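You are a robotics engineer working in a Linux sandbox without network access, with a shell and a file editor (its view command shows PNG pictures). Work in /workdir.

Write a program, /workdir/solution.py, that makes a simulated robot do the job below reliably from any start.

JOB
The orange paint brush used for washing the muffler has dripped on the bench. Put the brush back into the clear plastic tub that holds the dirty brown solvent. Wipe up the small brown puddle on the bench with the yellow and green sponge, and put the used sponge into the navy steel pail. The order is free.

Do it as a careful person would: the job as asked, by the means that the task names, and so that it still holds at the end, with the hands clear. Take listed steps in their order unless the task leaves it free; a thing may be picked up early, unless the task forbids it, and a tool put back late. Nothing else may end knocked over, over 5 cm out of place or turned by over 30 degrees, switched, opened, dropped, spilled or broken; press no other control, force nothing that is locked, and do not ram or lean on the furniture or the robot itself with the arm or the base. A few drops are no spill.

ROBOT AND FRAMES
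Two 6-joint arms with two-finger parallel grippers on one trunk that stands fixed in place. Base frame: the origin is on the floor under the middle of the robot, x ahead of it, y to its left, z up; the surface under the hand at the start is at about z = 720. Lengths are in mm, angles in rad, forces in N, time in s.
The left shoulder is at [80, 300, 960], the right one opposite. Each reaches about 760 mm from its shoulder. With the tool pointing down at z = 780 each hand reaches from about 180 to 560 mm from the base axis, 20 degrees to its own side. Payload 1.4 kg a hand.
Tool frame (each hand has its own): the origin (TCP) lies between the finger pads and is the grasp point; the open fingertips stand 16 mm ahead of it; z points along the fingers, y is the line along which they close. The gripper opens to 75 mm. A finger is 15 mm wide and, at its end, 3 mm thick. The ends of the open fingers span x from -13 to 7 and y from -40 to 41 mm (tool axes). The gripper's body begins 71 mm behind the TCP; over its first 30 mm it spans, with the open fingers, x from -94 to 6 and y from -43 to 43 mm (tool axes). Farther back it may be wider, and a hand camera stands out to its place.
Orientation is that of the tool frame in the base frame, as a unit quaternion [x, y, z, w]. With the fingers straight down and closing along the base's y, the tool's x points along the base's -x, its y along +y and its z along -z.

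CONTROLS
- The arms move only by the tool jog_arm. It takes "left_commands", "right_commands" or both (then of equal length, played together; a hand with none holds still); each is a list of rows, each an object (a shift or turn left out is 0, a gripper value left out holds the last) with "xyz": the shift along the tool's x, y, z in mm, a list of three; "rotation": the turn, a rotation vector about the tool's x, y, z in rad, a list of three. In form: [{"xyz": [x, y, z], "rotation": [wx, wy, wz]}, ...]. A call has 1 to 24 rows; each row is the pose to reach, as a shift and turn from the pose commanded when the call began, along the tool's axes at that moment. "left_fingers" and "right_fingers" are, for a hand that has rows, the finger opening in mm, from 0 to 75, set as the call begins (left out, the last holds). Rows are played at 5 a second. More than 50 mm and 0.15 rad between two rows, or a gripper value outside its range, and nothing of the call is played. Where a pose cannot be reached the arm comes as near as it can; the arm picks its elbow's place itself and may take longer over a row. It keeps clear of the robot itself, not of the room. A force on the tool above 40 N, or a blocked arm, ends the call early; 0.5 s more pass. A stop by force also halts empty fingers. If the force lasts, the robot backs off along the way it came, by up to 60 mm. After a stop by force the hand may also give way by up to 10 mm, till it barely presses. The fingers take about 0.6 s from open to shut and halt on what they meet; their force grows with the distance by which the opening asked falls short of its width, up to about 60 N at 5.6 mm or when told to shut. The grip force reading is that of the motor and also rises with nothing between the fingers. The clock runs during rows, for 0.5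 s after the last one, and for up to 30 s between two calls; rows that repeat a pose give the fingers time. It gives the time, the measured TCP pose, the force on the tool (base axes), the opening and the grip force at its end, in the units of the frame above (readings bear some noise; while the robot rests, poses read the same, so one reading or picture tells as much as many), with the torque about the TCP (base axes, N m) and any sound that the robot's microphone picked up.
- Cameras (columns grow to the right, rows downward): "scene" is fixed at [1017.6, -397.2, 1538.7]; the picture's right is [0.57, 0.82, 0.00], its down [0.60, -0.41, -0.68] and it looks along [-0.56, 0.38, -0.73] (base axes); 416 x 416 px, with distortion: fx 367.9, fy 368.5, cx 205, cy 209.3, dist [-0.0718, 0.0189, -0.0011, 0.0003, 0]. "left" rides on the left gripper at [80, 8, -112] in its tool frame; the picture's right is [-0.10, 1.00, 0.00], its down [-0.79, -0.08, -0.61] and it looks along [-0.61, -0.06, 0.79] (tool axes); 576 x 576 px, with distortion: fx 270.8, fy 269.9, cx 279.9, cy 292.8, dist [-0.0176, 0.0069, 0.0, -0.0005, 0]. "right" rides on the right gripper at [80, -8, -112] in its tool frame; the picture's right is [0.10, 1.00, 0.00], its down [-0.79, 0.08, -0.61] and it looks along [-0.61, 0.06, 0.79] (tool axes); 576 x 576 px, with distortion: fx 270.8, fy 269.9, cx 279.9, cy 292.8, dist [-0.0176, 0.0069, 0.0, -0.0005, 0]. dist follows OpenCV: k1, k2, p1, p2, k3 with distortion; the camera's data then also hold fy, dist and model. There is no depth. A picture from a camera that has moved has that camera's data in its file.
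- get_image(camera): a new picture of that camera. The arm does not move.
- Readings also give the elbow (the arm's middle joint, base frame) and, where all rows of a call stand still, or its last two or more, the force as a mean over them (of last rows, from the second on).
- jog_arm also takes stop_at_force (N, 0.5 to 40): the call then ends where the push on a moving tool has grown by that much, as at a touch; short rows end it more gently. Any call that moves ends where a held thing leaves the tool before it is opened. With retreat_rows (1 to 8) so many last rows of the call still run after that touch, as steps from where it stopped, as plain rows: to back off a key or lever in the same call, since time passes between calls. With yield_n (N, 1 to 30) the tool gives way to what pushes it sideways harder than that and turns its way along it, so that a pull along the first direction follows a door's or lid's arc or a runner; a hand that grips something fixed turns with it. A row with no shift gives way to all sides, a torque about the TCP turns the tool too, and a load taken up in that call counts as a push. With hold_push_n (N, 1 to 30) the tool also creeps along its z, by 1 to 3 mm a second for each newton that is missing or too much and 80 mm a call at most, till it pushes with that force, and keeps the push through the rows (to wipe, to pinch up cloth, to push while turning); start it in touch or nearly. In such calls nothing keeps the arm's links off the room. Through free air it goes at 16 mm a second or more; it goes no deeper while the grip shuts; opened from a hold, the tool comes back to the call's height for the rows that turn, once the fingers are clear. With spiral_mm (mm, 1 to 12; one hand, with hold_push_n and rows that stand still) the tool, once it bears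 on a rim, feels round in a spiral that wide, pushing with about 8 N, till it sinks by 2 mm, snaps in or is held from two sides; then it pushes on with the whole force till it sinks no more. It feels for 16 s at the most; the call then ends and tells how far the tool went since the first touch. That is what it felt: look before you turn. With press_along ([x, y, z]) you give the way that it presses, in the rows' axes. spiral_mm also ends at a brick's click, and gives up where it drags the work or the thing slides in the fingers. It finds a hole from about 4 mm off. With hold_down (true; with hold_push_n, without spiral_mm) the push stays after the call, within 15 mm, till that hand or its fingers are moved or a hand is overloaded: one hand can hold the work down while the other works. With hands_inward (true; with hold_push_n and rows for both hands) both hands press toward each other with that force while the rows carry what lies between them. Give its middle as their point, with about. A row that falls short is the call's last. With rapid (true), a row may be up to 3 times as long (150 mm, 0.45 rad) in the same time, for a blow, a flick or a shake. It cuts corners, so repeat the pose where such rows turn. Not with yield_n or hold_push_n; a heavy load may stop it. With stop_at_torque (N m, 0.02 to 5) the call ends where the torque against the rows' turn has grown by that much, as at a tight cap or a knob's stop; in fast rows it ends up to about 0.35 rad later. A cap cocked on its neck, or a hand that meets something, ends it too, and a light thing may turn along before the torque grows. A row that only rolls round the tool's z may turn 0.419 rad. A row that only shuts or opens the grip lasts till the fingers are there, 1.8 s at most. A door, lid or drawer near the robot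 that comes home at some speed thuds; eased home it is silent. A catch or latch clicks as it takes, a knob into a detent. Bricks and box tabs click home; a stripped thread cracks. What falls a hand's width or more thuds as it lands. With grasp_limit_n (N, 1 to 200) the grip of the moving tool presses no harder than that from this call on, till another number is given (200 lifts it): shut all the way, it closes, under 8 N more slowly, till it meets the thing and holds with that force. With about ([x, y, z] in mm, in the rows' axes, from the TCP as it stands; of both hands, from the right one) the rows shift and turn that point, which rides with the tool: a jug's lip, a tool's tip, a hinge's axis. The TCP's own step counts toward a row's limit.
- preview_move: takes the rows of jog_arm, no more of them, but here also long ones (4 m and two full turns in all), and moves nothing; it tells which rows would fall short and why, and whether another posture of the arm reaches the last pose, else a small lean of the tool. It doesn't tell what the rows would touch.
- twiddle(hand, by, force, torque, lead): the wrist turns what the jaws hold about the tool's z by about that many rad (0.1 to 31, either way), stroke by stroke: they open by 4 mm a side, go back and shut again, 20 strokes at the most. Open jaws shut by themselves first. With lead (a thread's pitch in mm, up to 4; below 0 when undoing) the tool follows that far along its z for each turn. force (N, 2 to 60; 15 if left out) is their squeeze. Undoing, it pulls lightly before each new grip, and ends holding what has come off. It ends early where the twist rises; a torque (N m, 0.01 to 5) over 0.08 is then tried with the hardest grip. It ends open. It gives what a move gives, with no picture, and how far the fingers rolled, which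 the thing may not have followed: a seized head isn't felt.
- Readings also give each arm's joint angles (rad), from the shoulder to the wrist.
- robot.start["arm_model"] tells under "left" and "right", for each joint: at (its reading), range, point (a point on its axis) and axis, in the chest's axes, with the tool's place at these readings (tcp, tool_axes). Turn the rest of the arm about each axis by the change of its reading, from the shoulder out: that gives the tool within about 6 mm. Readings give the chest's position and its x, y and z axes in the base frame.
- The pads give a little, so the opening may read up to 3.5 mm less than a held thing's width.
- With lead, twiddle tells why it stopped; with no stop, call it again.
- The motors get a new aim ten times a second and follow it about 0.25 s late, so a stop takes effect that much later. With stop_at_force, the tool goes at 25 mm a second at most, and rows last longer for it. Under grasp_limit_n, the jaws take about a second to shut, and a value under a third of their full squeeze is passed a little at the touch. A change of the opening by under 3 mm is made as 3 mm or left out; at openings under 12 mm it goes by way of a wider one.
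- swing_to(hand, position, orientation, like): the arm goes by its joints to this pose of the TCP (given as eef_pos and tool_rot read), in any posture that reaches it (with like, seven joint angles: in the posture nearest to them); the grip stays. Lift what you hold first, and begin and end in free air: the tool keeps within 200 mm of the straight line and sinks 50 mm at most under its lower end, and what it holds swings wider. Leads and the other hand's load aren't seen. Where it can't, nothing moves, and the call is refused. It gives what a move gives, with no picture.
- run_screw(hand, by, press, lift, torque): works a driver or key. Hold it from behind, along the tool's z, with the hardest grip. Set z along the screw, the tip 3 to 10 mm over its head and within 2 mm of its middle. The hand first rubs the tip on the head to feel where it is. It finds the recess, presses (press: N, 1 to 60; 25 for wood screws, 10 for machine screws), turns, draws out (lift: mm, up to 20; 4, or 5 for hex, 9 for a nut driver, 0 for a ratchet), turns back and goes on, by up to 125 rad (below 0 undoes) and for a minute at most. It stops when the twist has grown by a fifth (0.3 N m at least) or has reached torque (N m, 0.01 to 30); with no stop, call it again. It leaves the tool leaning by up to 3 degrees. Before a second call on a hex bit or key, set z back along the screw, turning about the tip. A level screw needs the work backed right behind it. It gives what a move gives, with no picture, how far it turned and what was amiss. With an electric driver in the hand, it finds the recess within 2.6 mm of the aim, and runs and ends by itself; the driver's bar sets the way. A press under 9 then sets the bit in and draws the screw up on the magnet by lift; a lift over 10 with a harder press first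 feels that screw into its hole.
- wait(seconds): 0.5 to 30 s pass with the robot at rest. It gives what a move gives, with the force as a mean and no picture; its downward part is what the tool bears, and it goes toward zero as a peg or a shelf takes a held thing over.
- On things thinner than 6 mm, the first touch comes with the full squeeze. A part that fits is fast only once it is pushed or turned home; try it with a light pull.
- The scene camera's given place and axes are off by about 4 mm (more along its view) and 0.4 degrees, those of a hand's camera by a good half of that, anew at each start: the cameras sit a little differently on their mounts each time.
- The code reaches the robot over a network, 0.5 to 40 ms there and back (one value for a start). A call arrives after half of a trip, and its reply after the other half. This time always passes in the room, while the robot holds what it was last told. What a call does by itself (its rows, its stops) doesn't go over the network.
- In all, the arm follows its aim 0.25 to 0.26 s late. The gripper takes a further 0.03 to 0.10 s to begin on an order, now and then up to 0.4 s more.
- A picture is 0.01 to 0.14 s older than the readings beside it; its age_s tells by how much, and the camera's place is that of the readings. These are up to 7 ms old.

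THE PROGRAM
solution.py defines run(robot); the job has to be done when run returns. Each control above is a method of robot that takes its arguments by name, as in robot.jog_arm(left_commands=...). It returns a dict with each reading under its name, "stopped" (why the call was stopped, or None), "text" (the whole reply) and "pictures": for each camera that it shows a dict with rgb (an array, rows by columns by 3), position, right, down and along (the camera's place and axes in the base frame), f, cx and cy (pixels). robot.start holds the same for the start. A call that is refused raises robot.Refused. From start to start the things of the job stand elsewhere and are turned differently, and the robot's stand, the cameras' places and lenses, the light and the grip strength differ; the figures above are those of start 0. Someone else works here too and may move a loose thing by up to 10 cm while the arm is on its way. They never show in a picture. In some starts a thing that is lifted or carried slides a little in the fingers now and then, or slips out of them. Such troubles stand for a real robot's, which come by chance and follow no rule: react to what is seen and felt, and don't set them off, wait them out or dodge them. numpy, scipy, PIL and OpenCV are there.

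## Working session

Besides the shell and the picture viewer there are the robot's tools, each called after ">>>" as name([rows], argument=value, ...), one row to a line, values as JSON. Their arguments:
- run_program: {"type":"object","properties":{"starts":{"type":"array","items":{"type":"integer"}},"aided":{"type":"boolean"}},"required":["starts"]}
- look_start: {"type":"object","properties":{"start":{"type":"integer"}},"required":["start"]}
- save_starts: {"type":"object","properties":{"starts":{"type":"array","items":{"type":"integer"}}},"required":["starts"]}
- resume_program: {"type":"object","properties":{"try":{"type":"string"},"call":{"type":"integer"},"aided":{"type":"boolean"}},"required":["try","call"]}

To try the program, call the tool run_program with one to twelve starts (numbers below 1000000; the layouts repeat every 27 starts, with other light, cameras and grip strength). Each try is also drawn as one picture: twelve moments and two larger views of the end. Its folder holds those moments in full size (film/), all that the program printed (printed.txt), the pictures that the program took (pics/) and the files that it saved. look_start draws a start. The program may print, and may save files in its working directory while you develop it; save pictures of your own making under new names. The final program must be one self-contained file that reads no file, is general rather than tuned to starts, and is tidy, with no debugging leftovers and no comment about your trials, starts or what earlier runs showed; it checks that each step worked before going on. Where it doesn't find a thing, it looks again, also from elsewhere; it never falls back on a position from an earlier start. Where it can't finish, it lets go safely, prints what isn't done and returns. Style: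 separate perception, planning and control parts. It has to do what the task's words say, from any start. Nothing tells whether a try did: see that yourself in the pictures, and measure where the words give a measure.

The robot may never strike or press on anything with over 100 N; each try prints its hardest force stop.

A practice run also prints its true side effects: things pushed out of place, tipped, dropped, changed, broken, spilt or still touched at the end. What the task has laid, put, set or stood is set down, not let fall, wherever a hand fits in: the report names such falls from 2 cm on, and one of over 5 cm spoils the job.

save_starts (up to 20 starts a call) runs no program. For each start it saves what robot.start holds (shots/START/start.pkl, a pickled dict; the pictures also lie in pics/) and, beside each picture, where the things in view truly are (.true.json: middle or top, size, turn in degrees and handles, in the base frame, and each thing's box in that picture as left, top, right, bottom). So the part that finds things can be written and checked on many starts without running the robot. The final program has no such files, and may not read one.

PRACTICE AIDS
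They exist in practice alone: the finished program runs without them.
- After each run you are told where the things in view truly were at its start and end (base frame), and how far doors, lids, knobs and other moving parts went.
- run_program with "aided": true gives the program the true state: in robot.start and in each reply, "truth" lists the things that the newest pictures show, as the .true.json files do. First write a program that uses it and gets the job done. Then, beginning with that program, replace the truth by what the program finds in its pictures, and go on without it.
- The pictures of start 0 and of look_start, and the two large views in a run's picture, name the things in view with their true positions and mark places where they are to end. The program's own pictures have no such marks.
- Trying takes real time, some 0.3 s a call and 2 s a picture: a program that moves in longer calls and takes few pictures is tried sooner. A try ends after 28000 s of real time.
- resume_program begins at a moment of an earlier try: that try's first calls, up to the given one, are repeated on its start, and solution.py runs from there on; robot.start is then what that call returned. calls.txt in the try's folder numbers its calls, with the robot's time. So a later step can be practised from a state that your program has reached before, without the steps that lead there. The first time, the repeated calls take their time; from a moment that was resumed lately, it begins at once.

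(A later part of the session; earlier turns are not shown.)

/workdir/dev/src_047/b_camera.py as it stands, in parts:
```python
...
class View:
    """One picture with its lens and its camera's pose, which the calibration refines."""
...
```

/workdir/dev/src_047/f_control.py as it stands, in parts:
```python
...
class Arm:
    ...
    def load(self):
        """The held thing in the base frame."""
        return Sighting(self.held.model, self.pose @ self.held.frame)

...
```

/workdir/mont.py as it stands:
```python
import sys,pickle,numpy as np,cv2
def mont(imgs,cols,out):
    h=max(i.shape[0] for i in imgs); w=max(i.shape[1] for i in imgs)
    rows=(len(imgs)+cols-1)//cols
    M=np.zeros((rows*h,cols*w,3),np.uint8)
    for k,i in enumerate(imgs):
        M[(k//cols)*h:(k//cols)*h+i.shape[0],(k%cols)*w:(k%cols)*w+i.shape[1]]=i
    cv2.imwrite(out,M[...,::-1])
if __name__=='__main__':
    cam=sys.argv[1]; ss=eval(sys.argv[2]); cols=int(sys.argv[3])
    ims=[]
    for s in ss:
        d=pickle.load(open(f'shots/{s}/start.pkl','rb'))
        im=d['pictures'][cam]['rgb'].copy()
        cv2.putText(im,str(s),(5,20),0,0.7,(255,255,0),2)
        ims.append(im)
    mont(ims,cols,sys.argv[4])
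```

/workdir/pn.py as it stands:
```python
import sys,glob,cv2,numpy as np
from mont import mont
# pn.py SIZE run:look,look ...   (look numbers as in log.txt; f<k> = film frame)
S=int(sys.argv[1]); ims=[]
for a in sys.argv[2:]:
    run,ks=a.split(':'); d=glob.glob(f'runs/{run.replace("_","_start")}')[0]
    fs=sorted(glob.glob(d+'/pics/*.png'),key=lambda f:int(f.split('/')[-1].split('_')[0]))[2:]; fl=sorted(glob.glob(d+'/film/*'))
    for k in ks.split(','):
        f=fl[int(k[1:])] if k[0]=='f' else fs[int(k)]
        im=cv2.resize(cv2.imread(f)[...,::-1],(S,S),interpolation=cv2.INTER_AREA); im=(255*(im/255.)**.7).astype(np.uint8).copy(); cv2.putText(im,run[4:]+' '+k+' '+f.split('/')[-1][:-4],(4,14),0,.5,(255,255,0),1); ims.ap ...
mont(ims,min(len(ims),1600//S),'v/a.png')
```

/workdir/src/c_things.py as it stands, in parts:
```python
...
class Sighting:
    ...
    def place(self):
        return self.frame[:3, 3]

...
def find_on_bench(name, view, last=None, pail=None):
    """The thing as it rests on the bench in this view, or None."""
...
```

View /workdir/v/a.png

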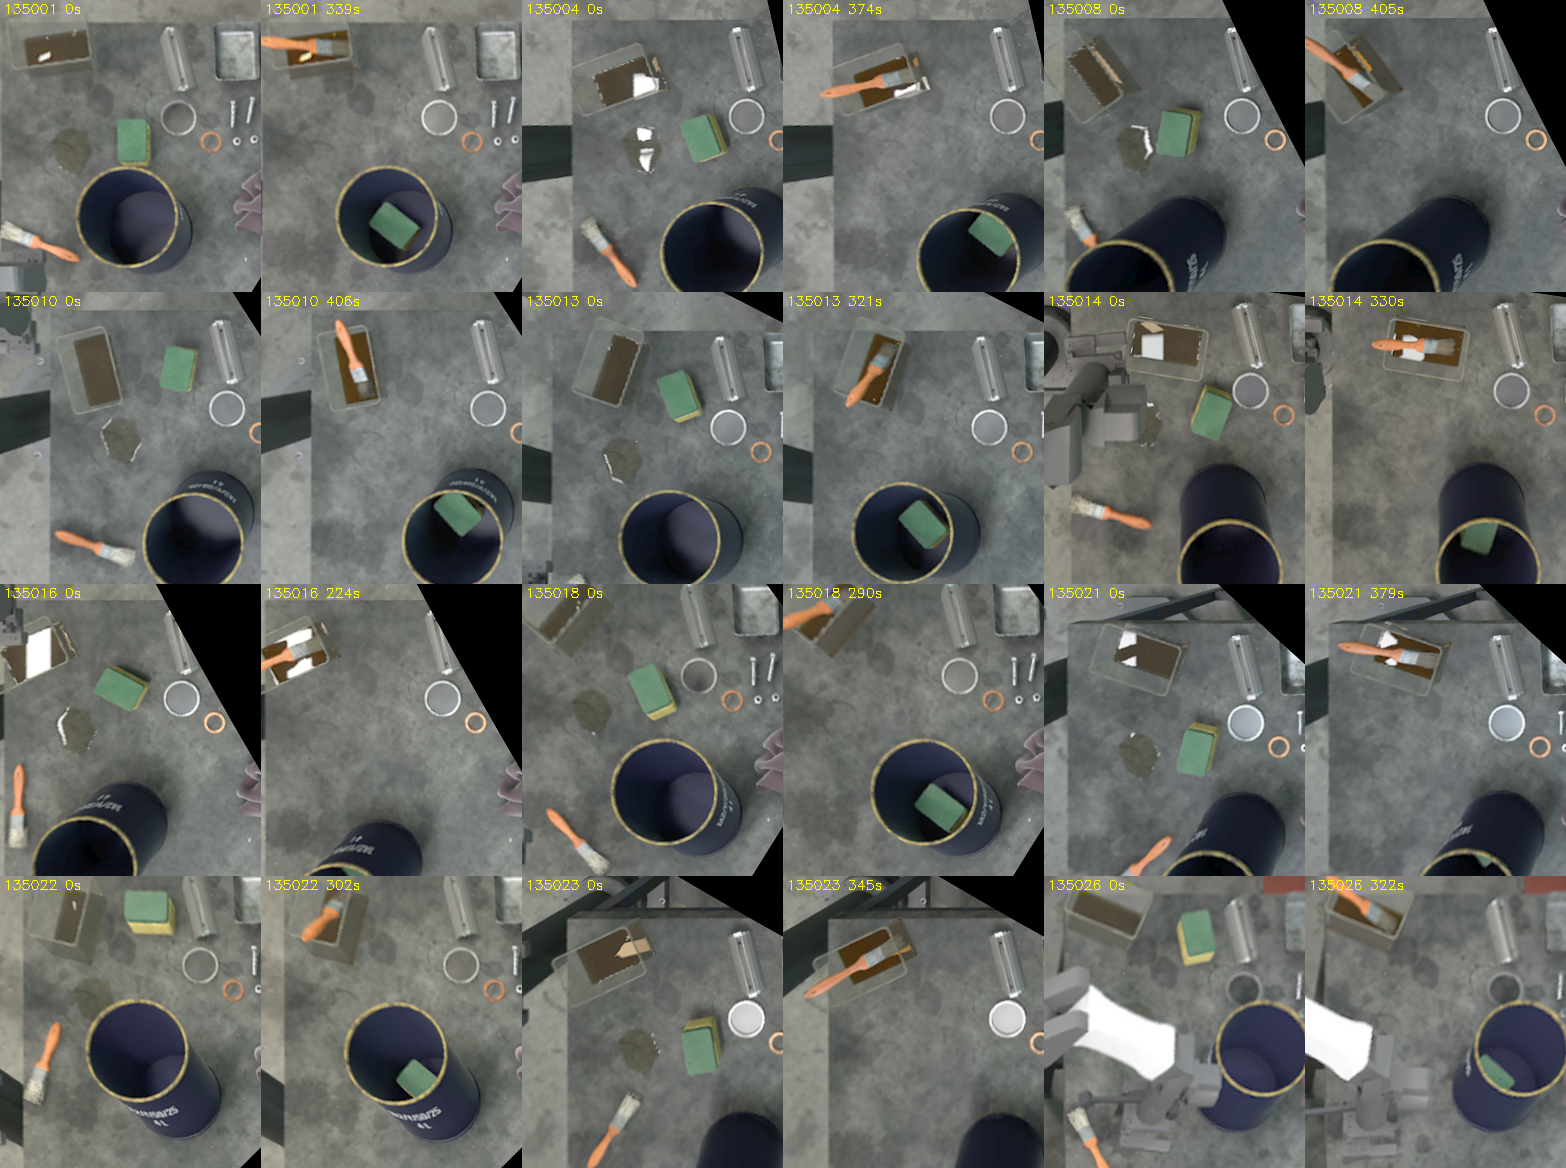

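View /workdir/v/b.png

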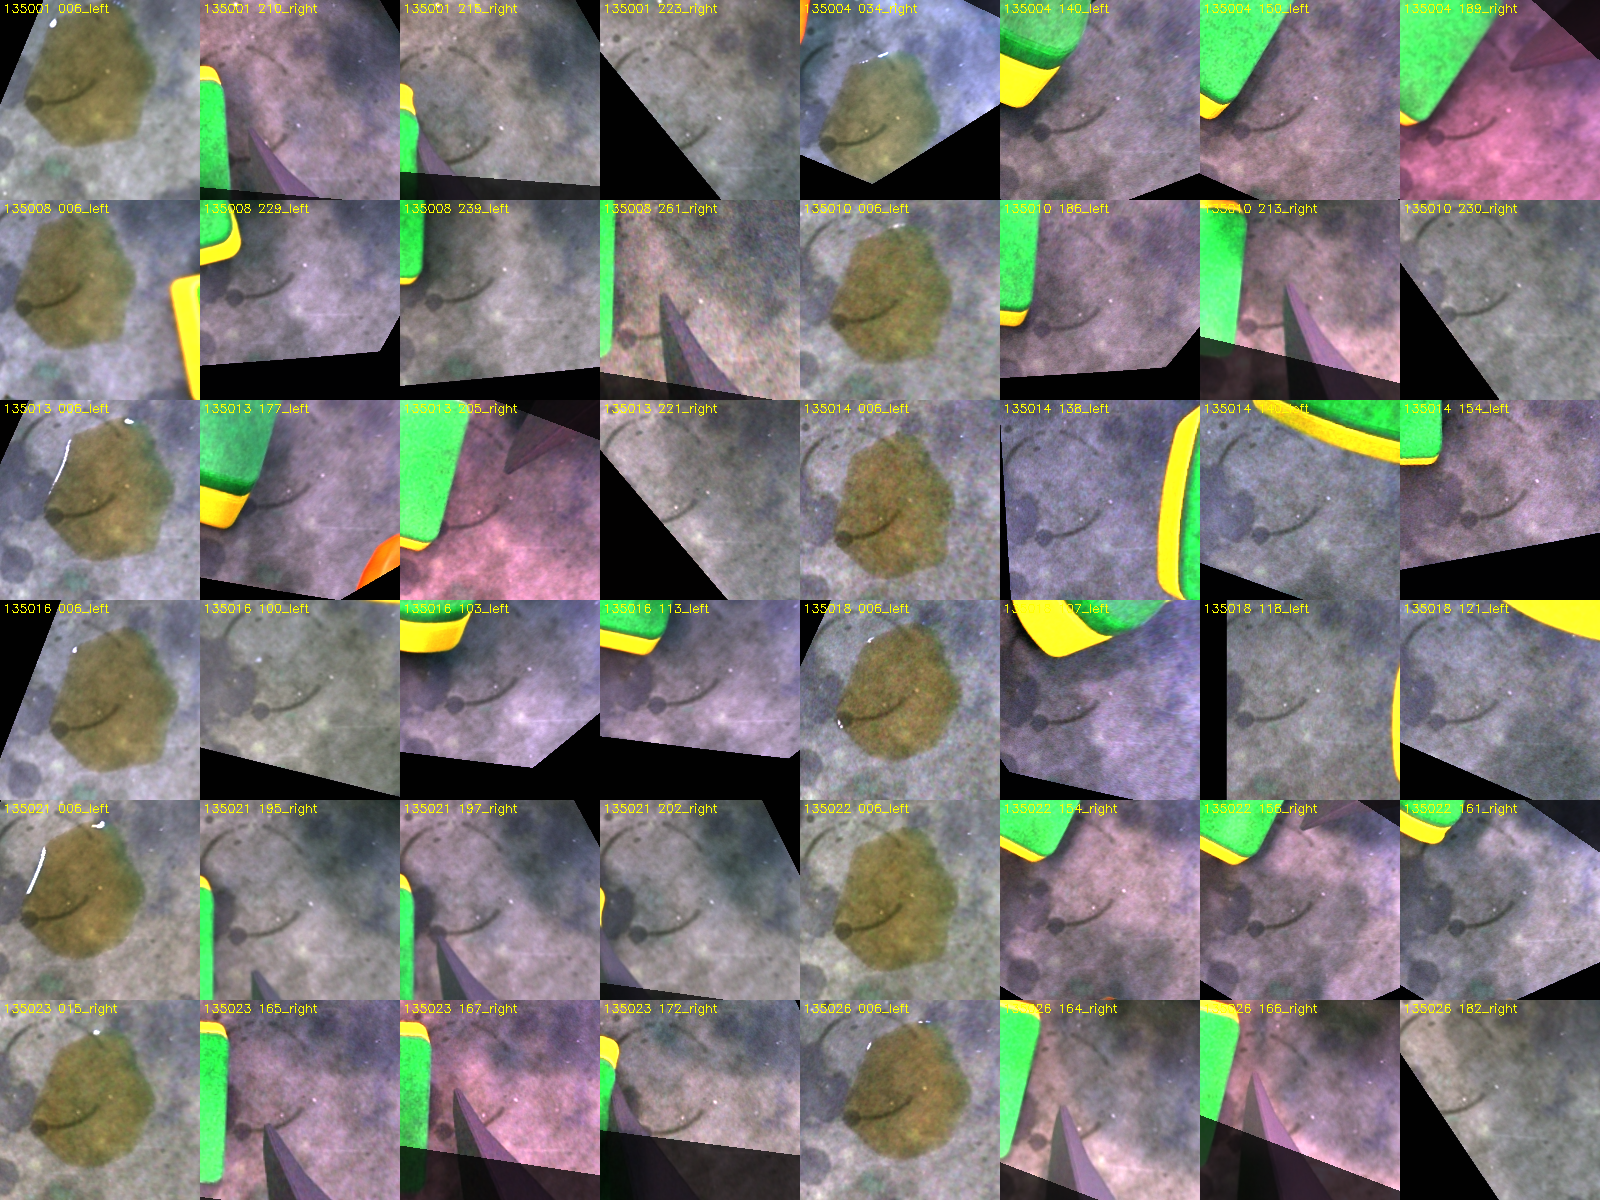

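```bash
cd /workdir && cat > dev/tpail2.py <<'E'
exec(open('/workdir/dev/runviews.py').read())
import json
for run,name in (('048_start135013','pail'),('048_start135016','pail'),('048_start135010','tub')):
    d='/workdir/runs/'+run; fs=sorted(glob.glob(d+'/pics/*.png'),key=lambda f:int(f.split('/')[-1].split('_')[0]))[2:]; print(run); last=None
    for i,f in enumerate(fs):
        J=json.load(open(f[:-4]+'.json')); J=J.get('camera_data',J); J['rgb']=cv2.imread(f)[...,::-1]; v=View(f.split('_')[-1][:-4],J)
        if v.camera!='scene': v.open[380:]=0
        s=find_on_bench(name,v,last,None)
        if s is not None and (v.camera=='scene' or s.error<6): print(' ',i,f.split('/')[-1][:-4],np.round(s.place[:2]).astype(int),end=';'); last=s
    print()
E
timeout 500 python dev/tpail2.py; ls runs/048_start135010/pics/*.png | sed 's/.*\///; s/.png//' | sort -n | tail -n +3 | awk '{printf "%d:%s ", NR-1, $0}'
```

```text
048_start135013
  5 015_right [ 662 -202];  7 022_scene [ 670 -202];  8 024_scene [ 670 -202];  9 026_scene [ 669 -202];  10 028_scene [ 670 -203];  14 041_scene [ 669 -203];  15 043_scene [ 669 -203];  16 045_scene [ 669 -202];  17 047_scene [ 669 -202];  18 049_scene [ 670 -202];  19 051_scene [ 670 -202];  26 079_scene [ 670 -202];  33 106_scene [ 670 -202];  34 108_scene [ 670 -202];  35 110_scene [ 670 -202];  36 112_scene [ 670 -202];  38 127_scene [ 670 -202];  40 139_scene [ 670 -202];  42 151_scene [ 670 -202];  43 153_scene [ 670 -202];  44 155_scene [ 670 -202];  46 159_scene [ 670 -202];  47 161_scene [ 670 -202];  49 165_scene [ 670 -202];  52 182_right [ 661 -203];  54 185_scene [ 619 -191];  55 187_right [ 611 -192];  57 198_right [ 542 -203];  58 201_scene [ 550 -201];  59 203_scene [ 550 -201];  63 215_scene [ 550 -201];  64 217_scene [ 550 -201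];  67 236_right [ 541 -203];  68 238_scene [ 550 -201];  71 243_scene [ 550 -201];  73 252_scene [ 615 -187];  74 254_scene [ 615 -188];
048_start135016
  7 023_scene [ 533 -269];  8 025_scene [ 533 -269];  9 027_scene [ 533 -269];  13 040_scene [ 533 -269];  14 042_scene [ 533 -269];  28 117_scene [ 533 -269];  29 119_scene [ 533 -269];  30 121_scene [ 533 -269];  31 123_scene [ 533 -269];  32 125_scene [ 533 -269];  36 137_scene [ 533 -269];  37 139_scene [ 533 -269];  40 160_right [ 527 -272];
048_start135010
  7 022_scene [496 194];  11 035_scene [496 194];  12 037_scene [496 194];  18 065_scene [496 194];  23 084_left [478 205];
0:000_scene 1:004_left 2:006_left 3:009_left 4:013_right 5:015_right 6:018_right 7:022_scene 8:024_right 9:026_right 10:032_right 11:035_scene 12:037_scene 13:039_right 14:046_right 15:052_left 16:054_left 17:060_left 18:065_scene 19:069_right 20:073_left 21:075_left 22:081_left 23:084_left 24:086_left 25:094_left 26:096_left 27:100_left 28:102_left 29:112_left 30:117_left 31:119_left 32:125_left 33:127_scene 34:129_scene 35:131_scene 36:133_scene 37:135_left 38:146_left 39:157_scene 40:159_left 41:170_scene 42:172_left 43:174_left 44:176_left 45:186_left 46:191_right 47:193_right 48:203_right 49:204_scene 50:207_scene 51:209_scene 52:211_scene 53:213_right 54:215_right 55:221_right 56:223_scene 57:225_scene 58:228_right 59:230_right 60:244_right 61:247_scene 62:249_right 63:250_scene 64:252_right 65:253_scene 66:262_right 67:263_scene 68:265_scene 
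```

```bash
cd /workdir && python pn.py 320 048_135013:49,52,53,54,55 048_135016:0,4,6,7,8 048_135010:16,17,18,19,21,22,23,24,25,26,27,28,29,30,31
```

```text
(no output)
```

View /workdir/v/a.png

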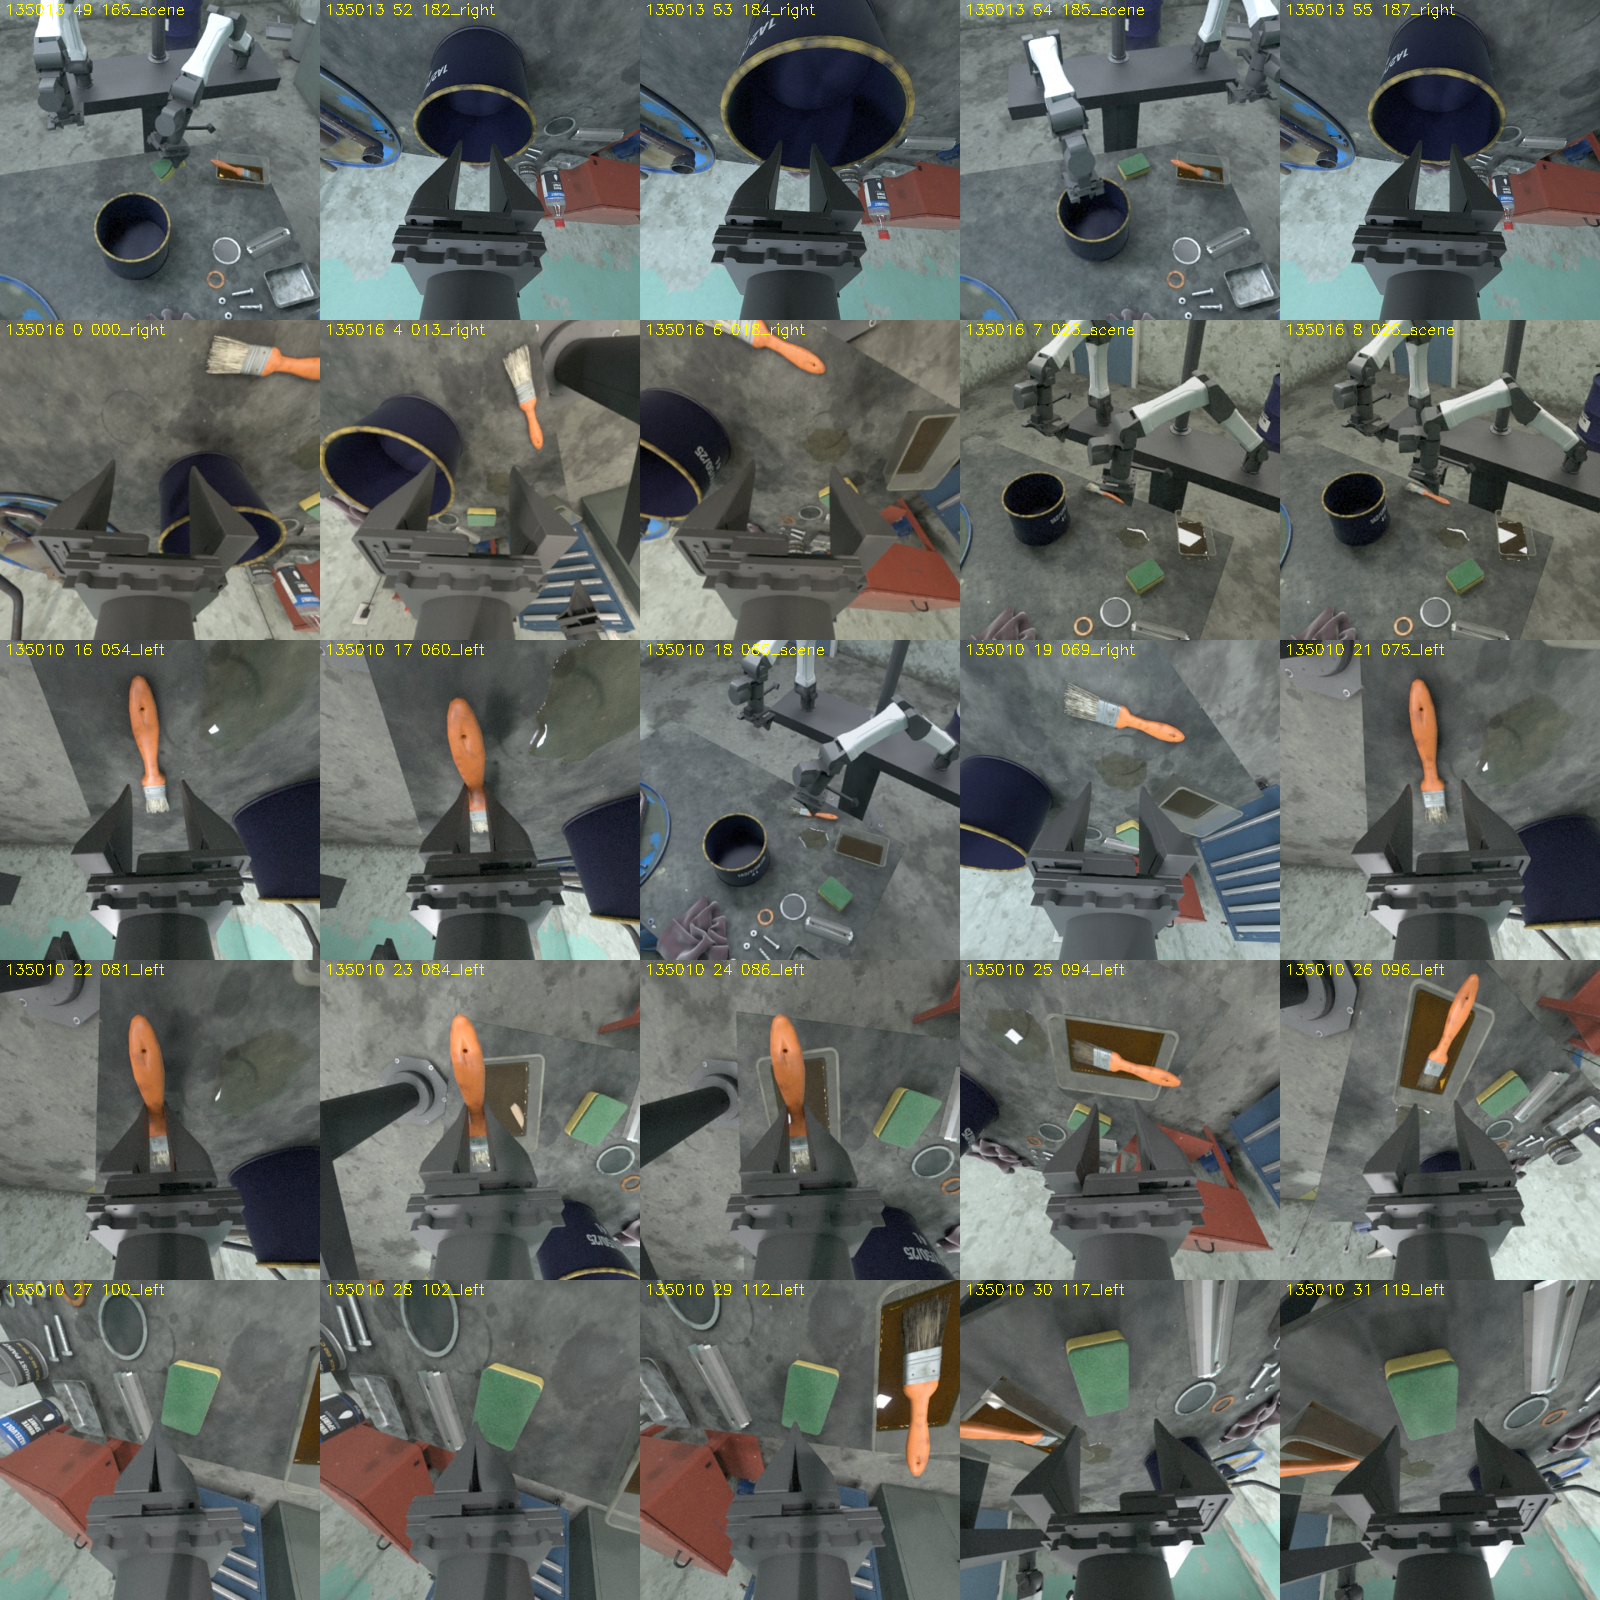

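```bash
cd /workdir && cmp solution.py runs/048_start135001/solution.py && echo same; grep -nE "open\(|pickle|truth|print\(|import |[Tt]rial|start [0-9]|debug|TODO" solution.py; python dev/unused.py solution.py; rm -rf dev/src_048; cp -r src dev/src_048
```

```text
same
6:import contextlib
7:import copy
8:import functools
9:import heapq
10:import itertools
11:import math
13:import cv2
14:import numpy as np
15:from scipy.spatial import ConvexHull
16:from scipy.spatial.transform import Rotation
260:    def footprint(self, points):
342:        usable = view.sees(points) & (view.footprint(points) < 5.0)
384:        return points[:, :2], slide.transpose(0, 2, 1), view.footprint(points)
726:        float(view.footprint(frame[:3, 3])) for view in views)
814:    return view.sees(points) & (view.footprint(points) < 4.5) & (view.sample(covered, points) == 0)
2072:                print(f"Setback: {trouble}.")
2260:            print(f"Not done: {undone} ({trouble}).")
unused arg edged colours
unused arg support frame
long [] lines 2261
```

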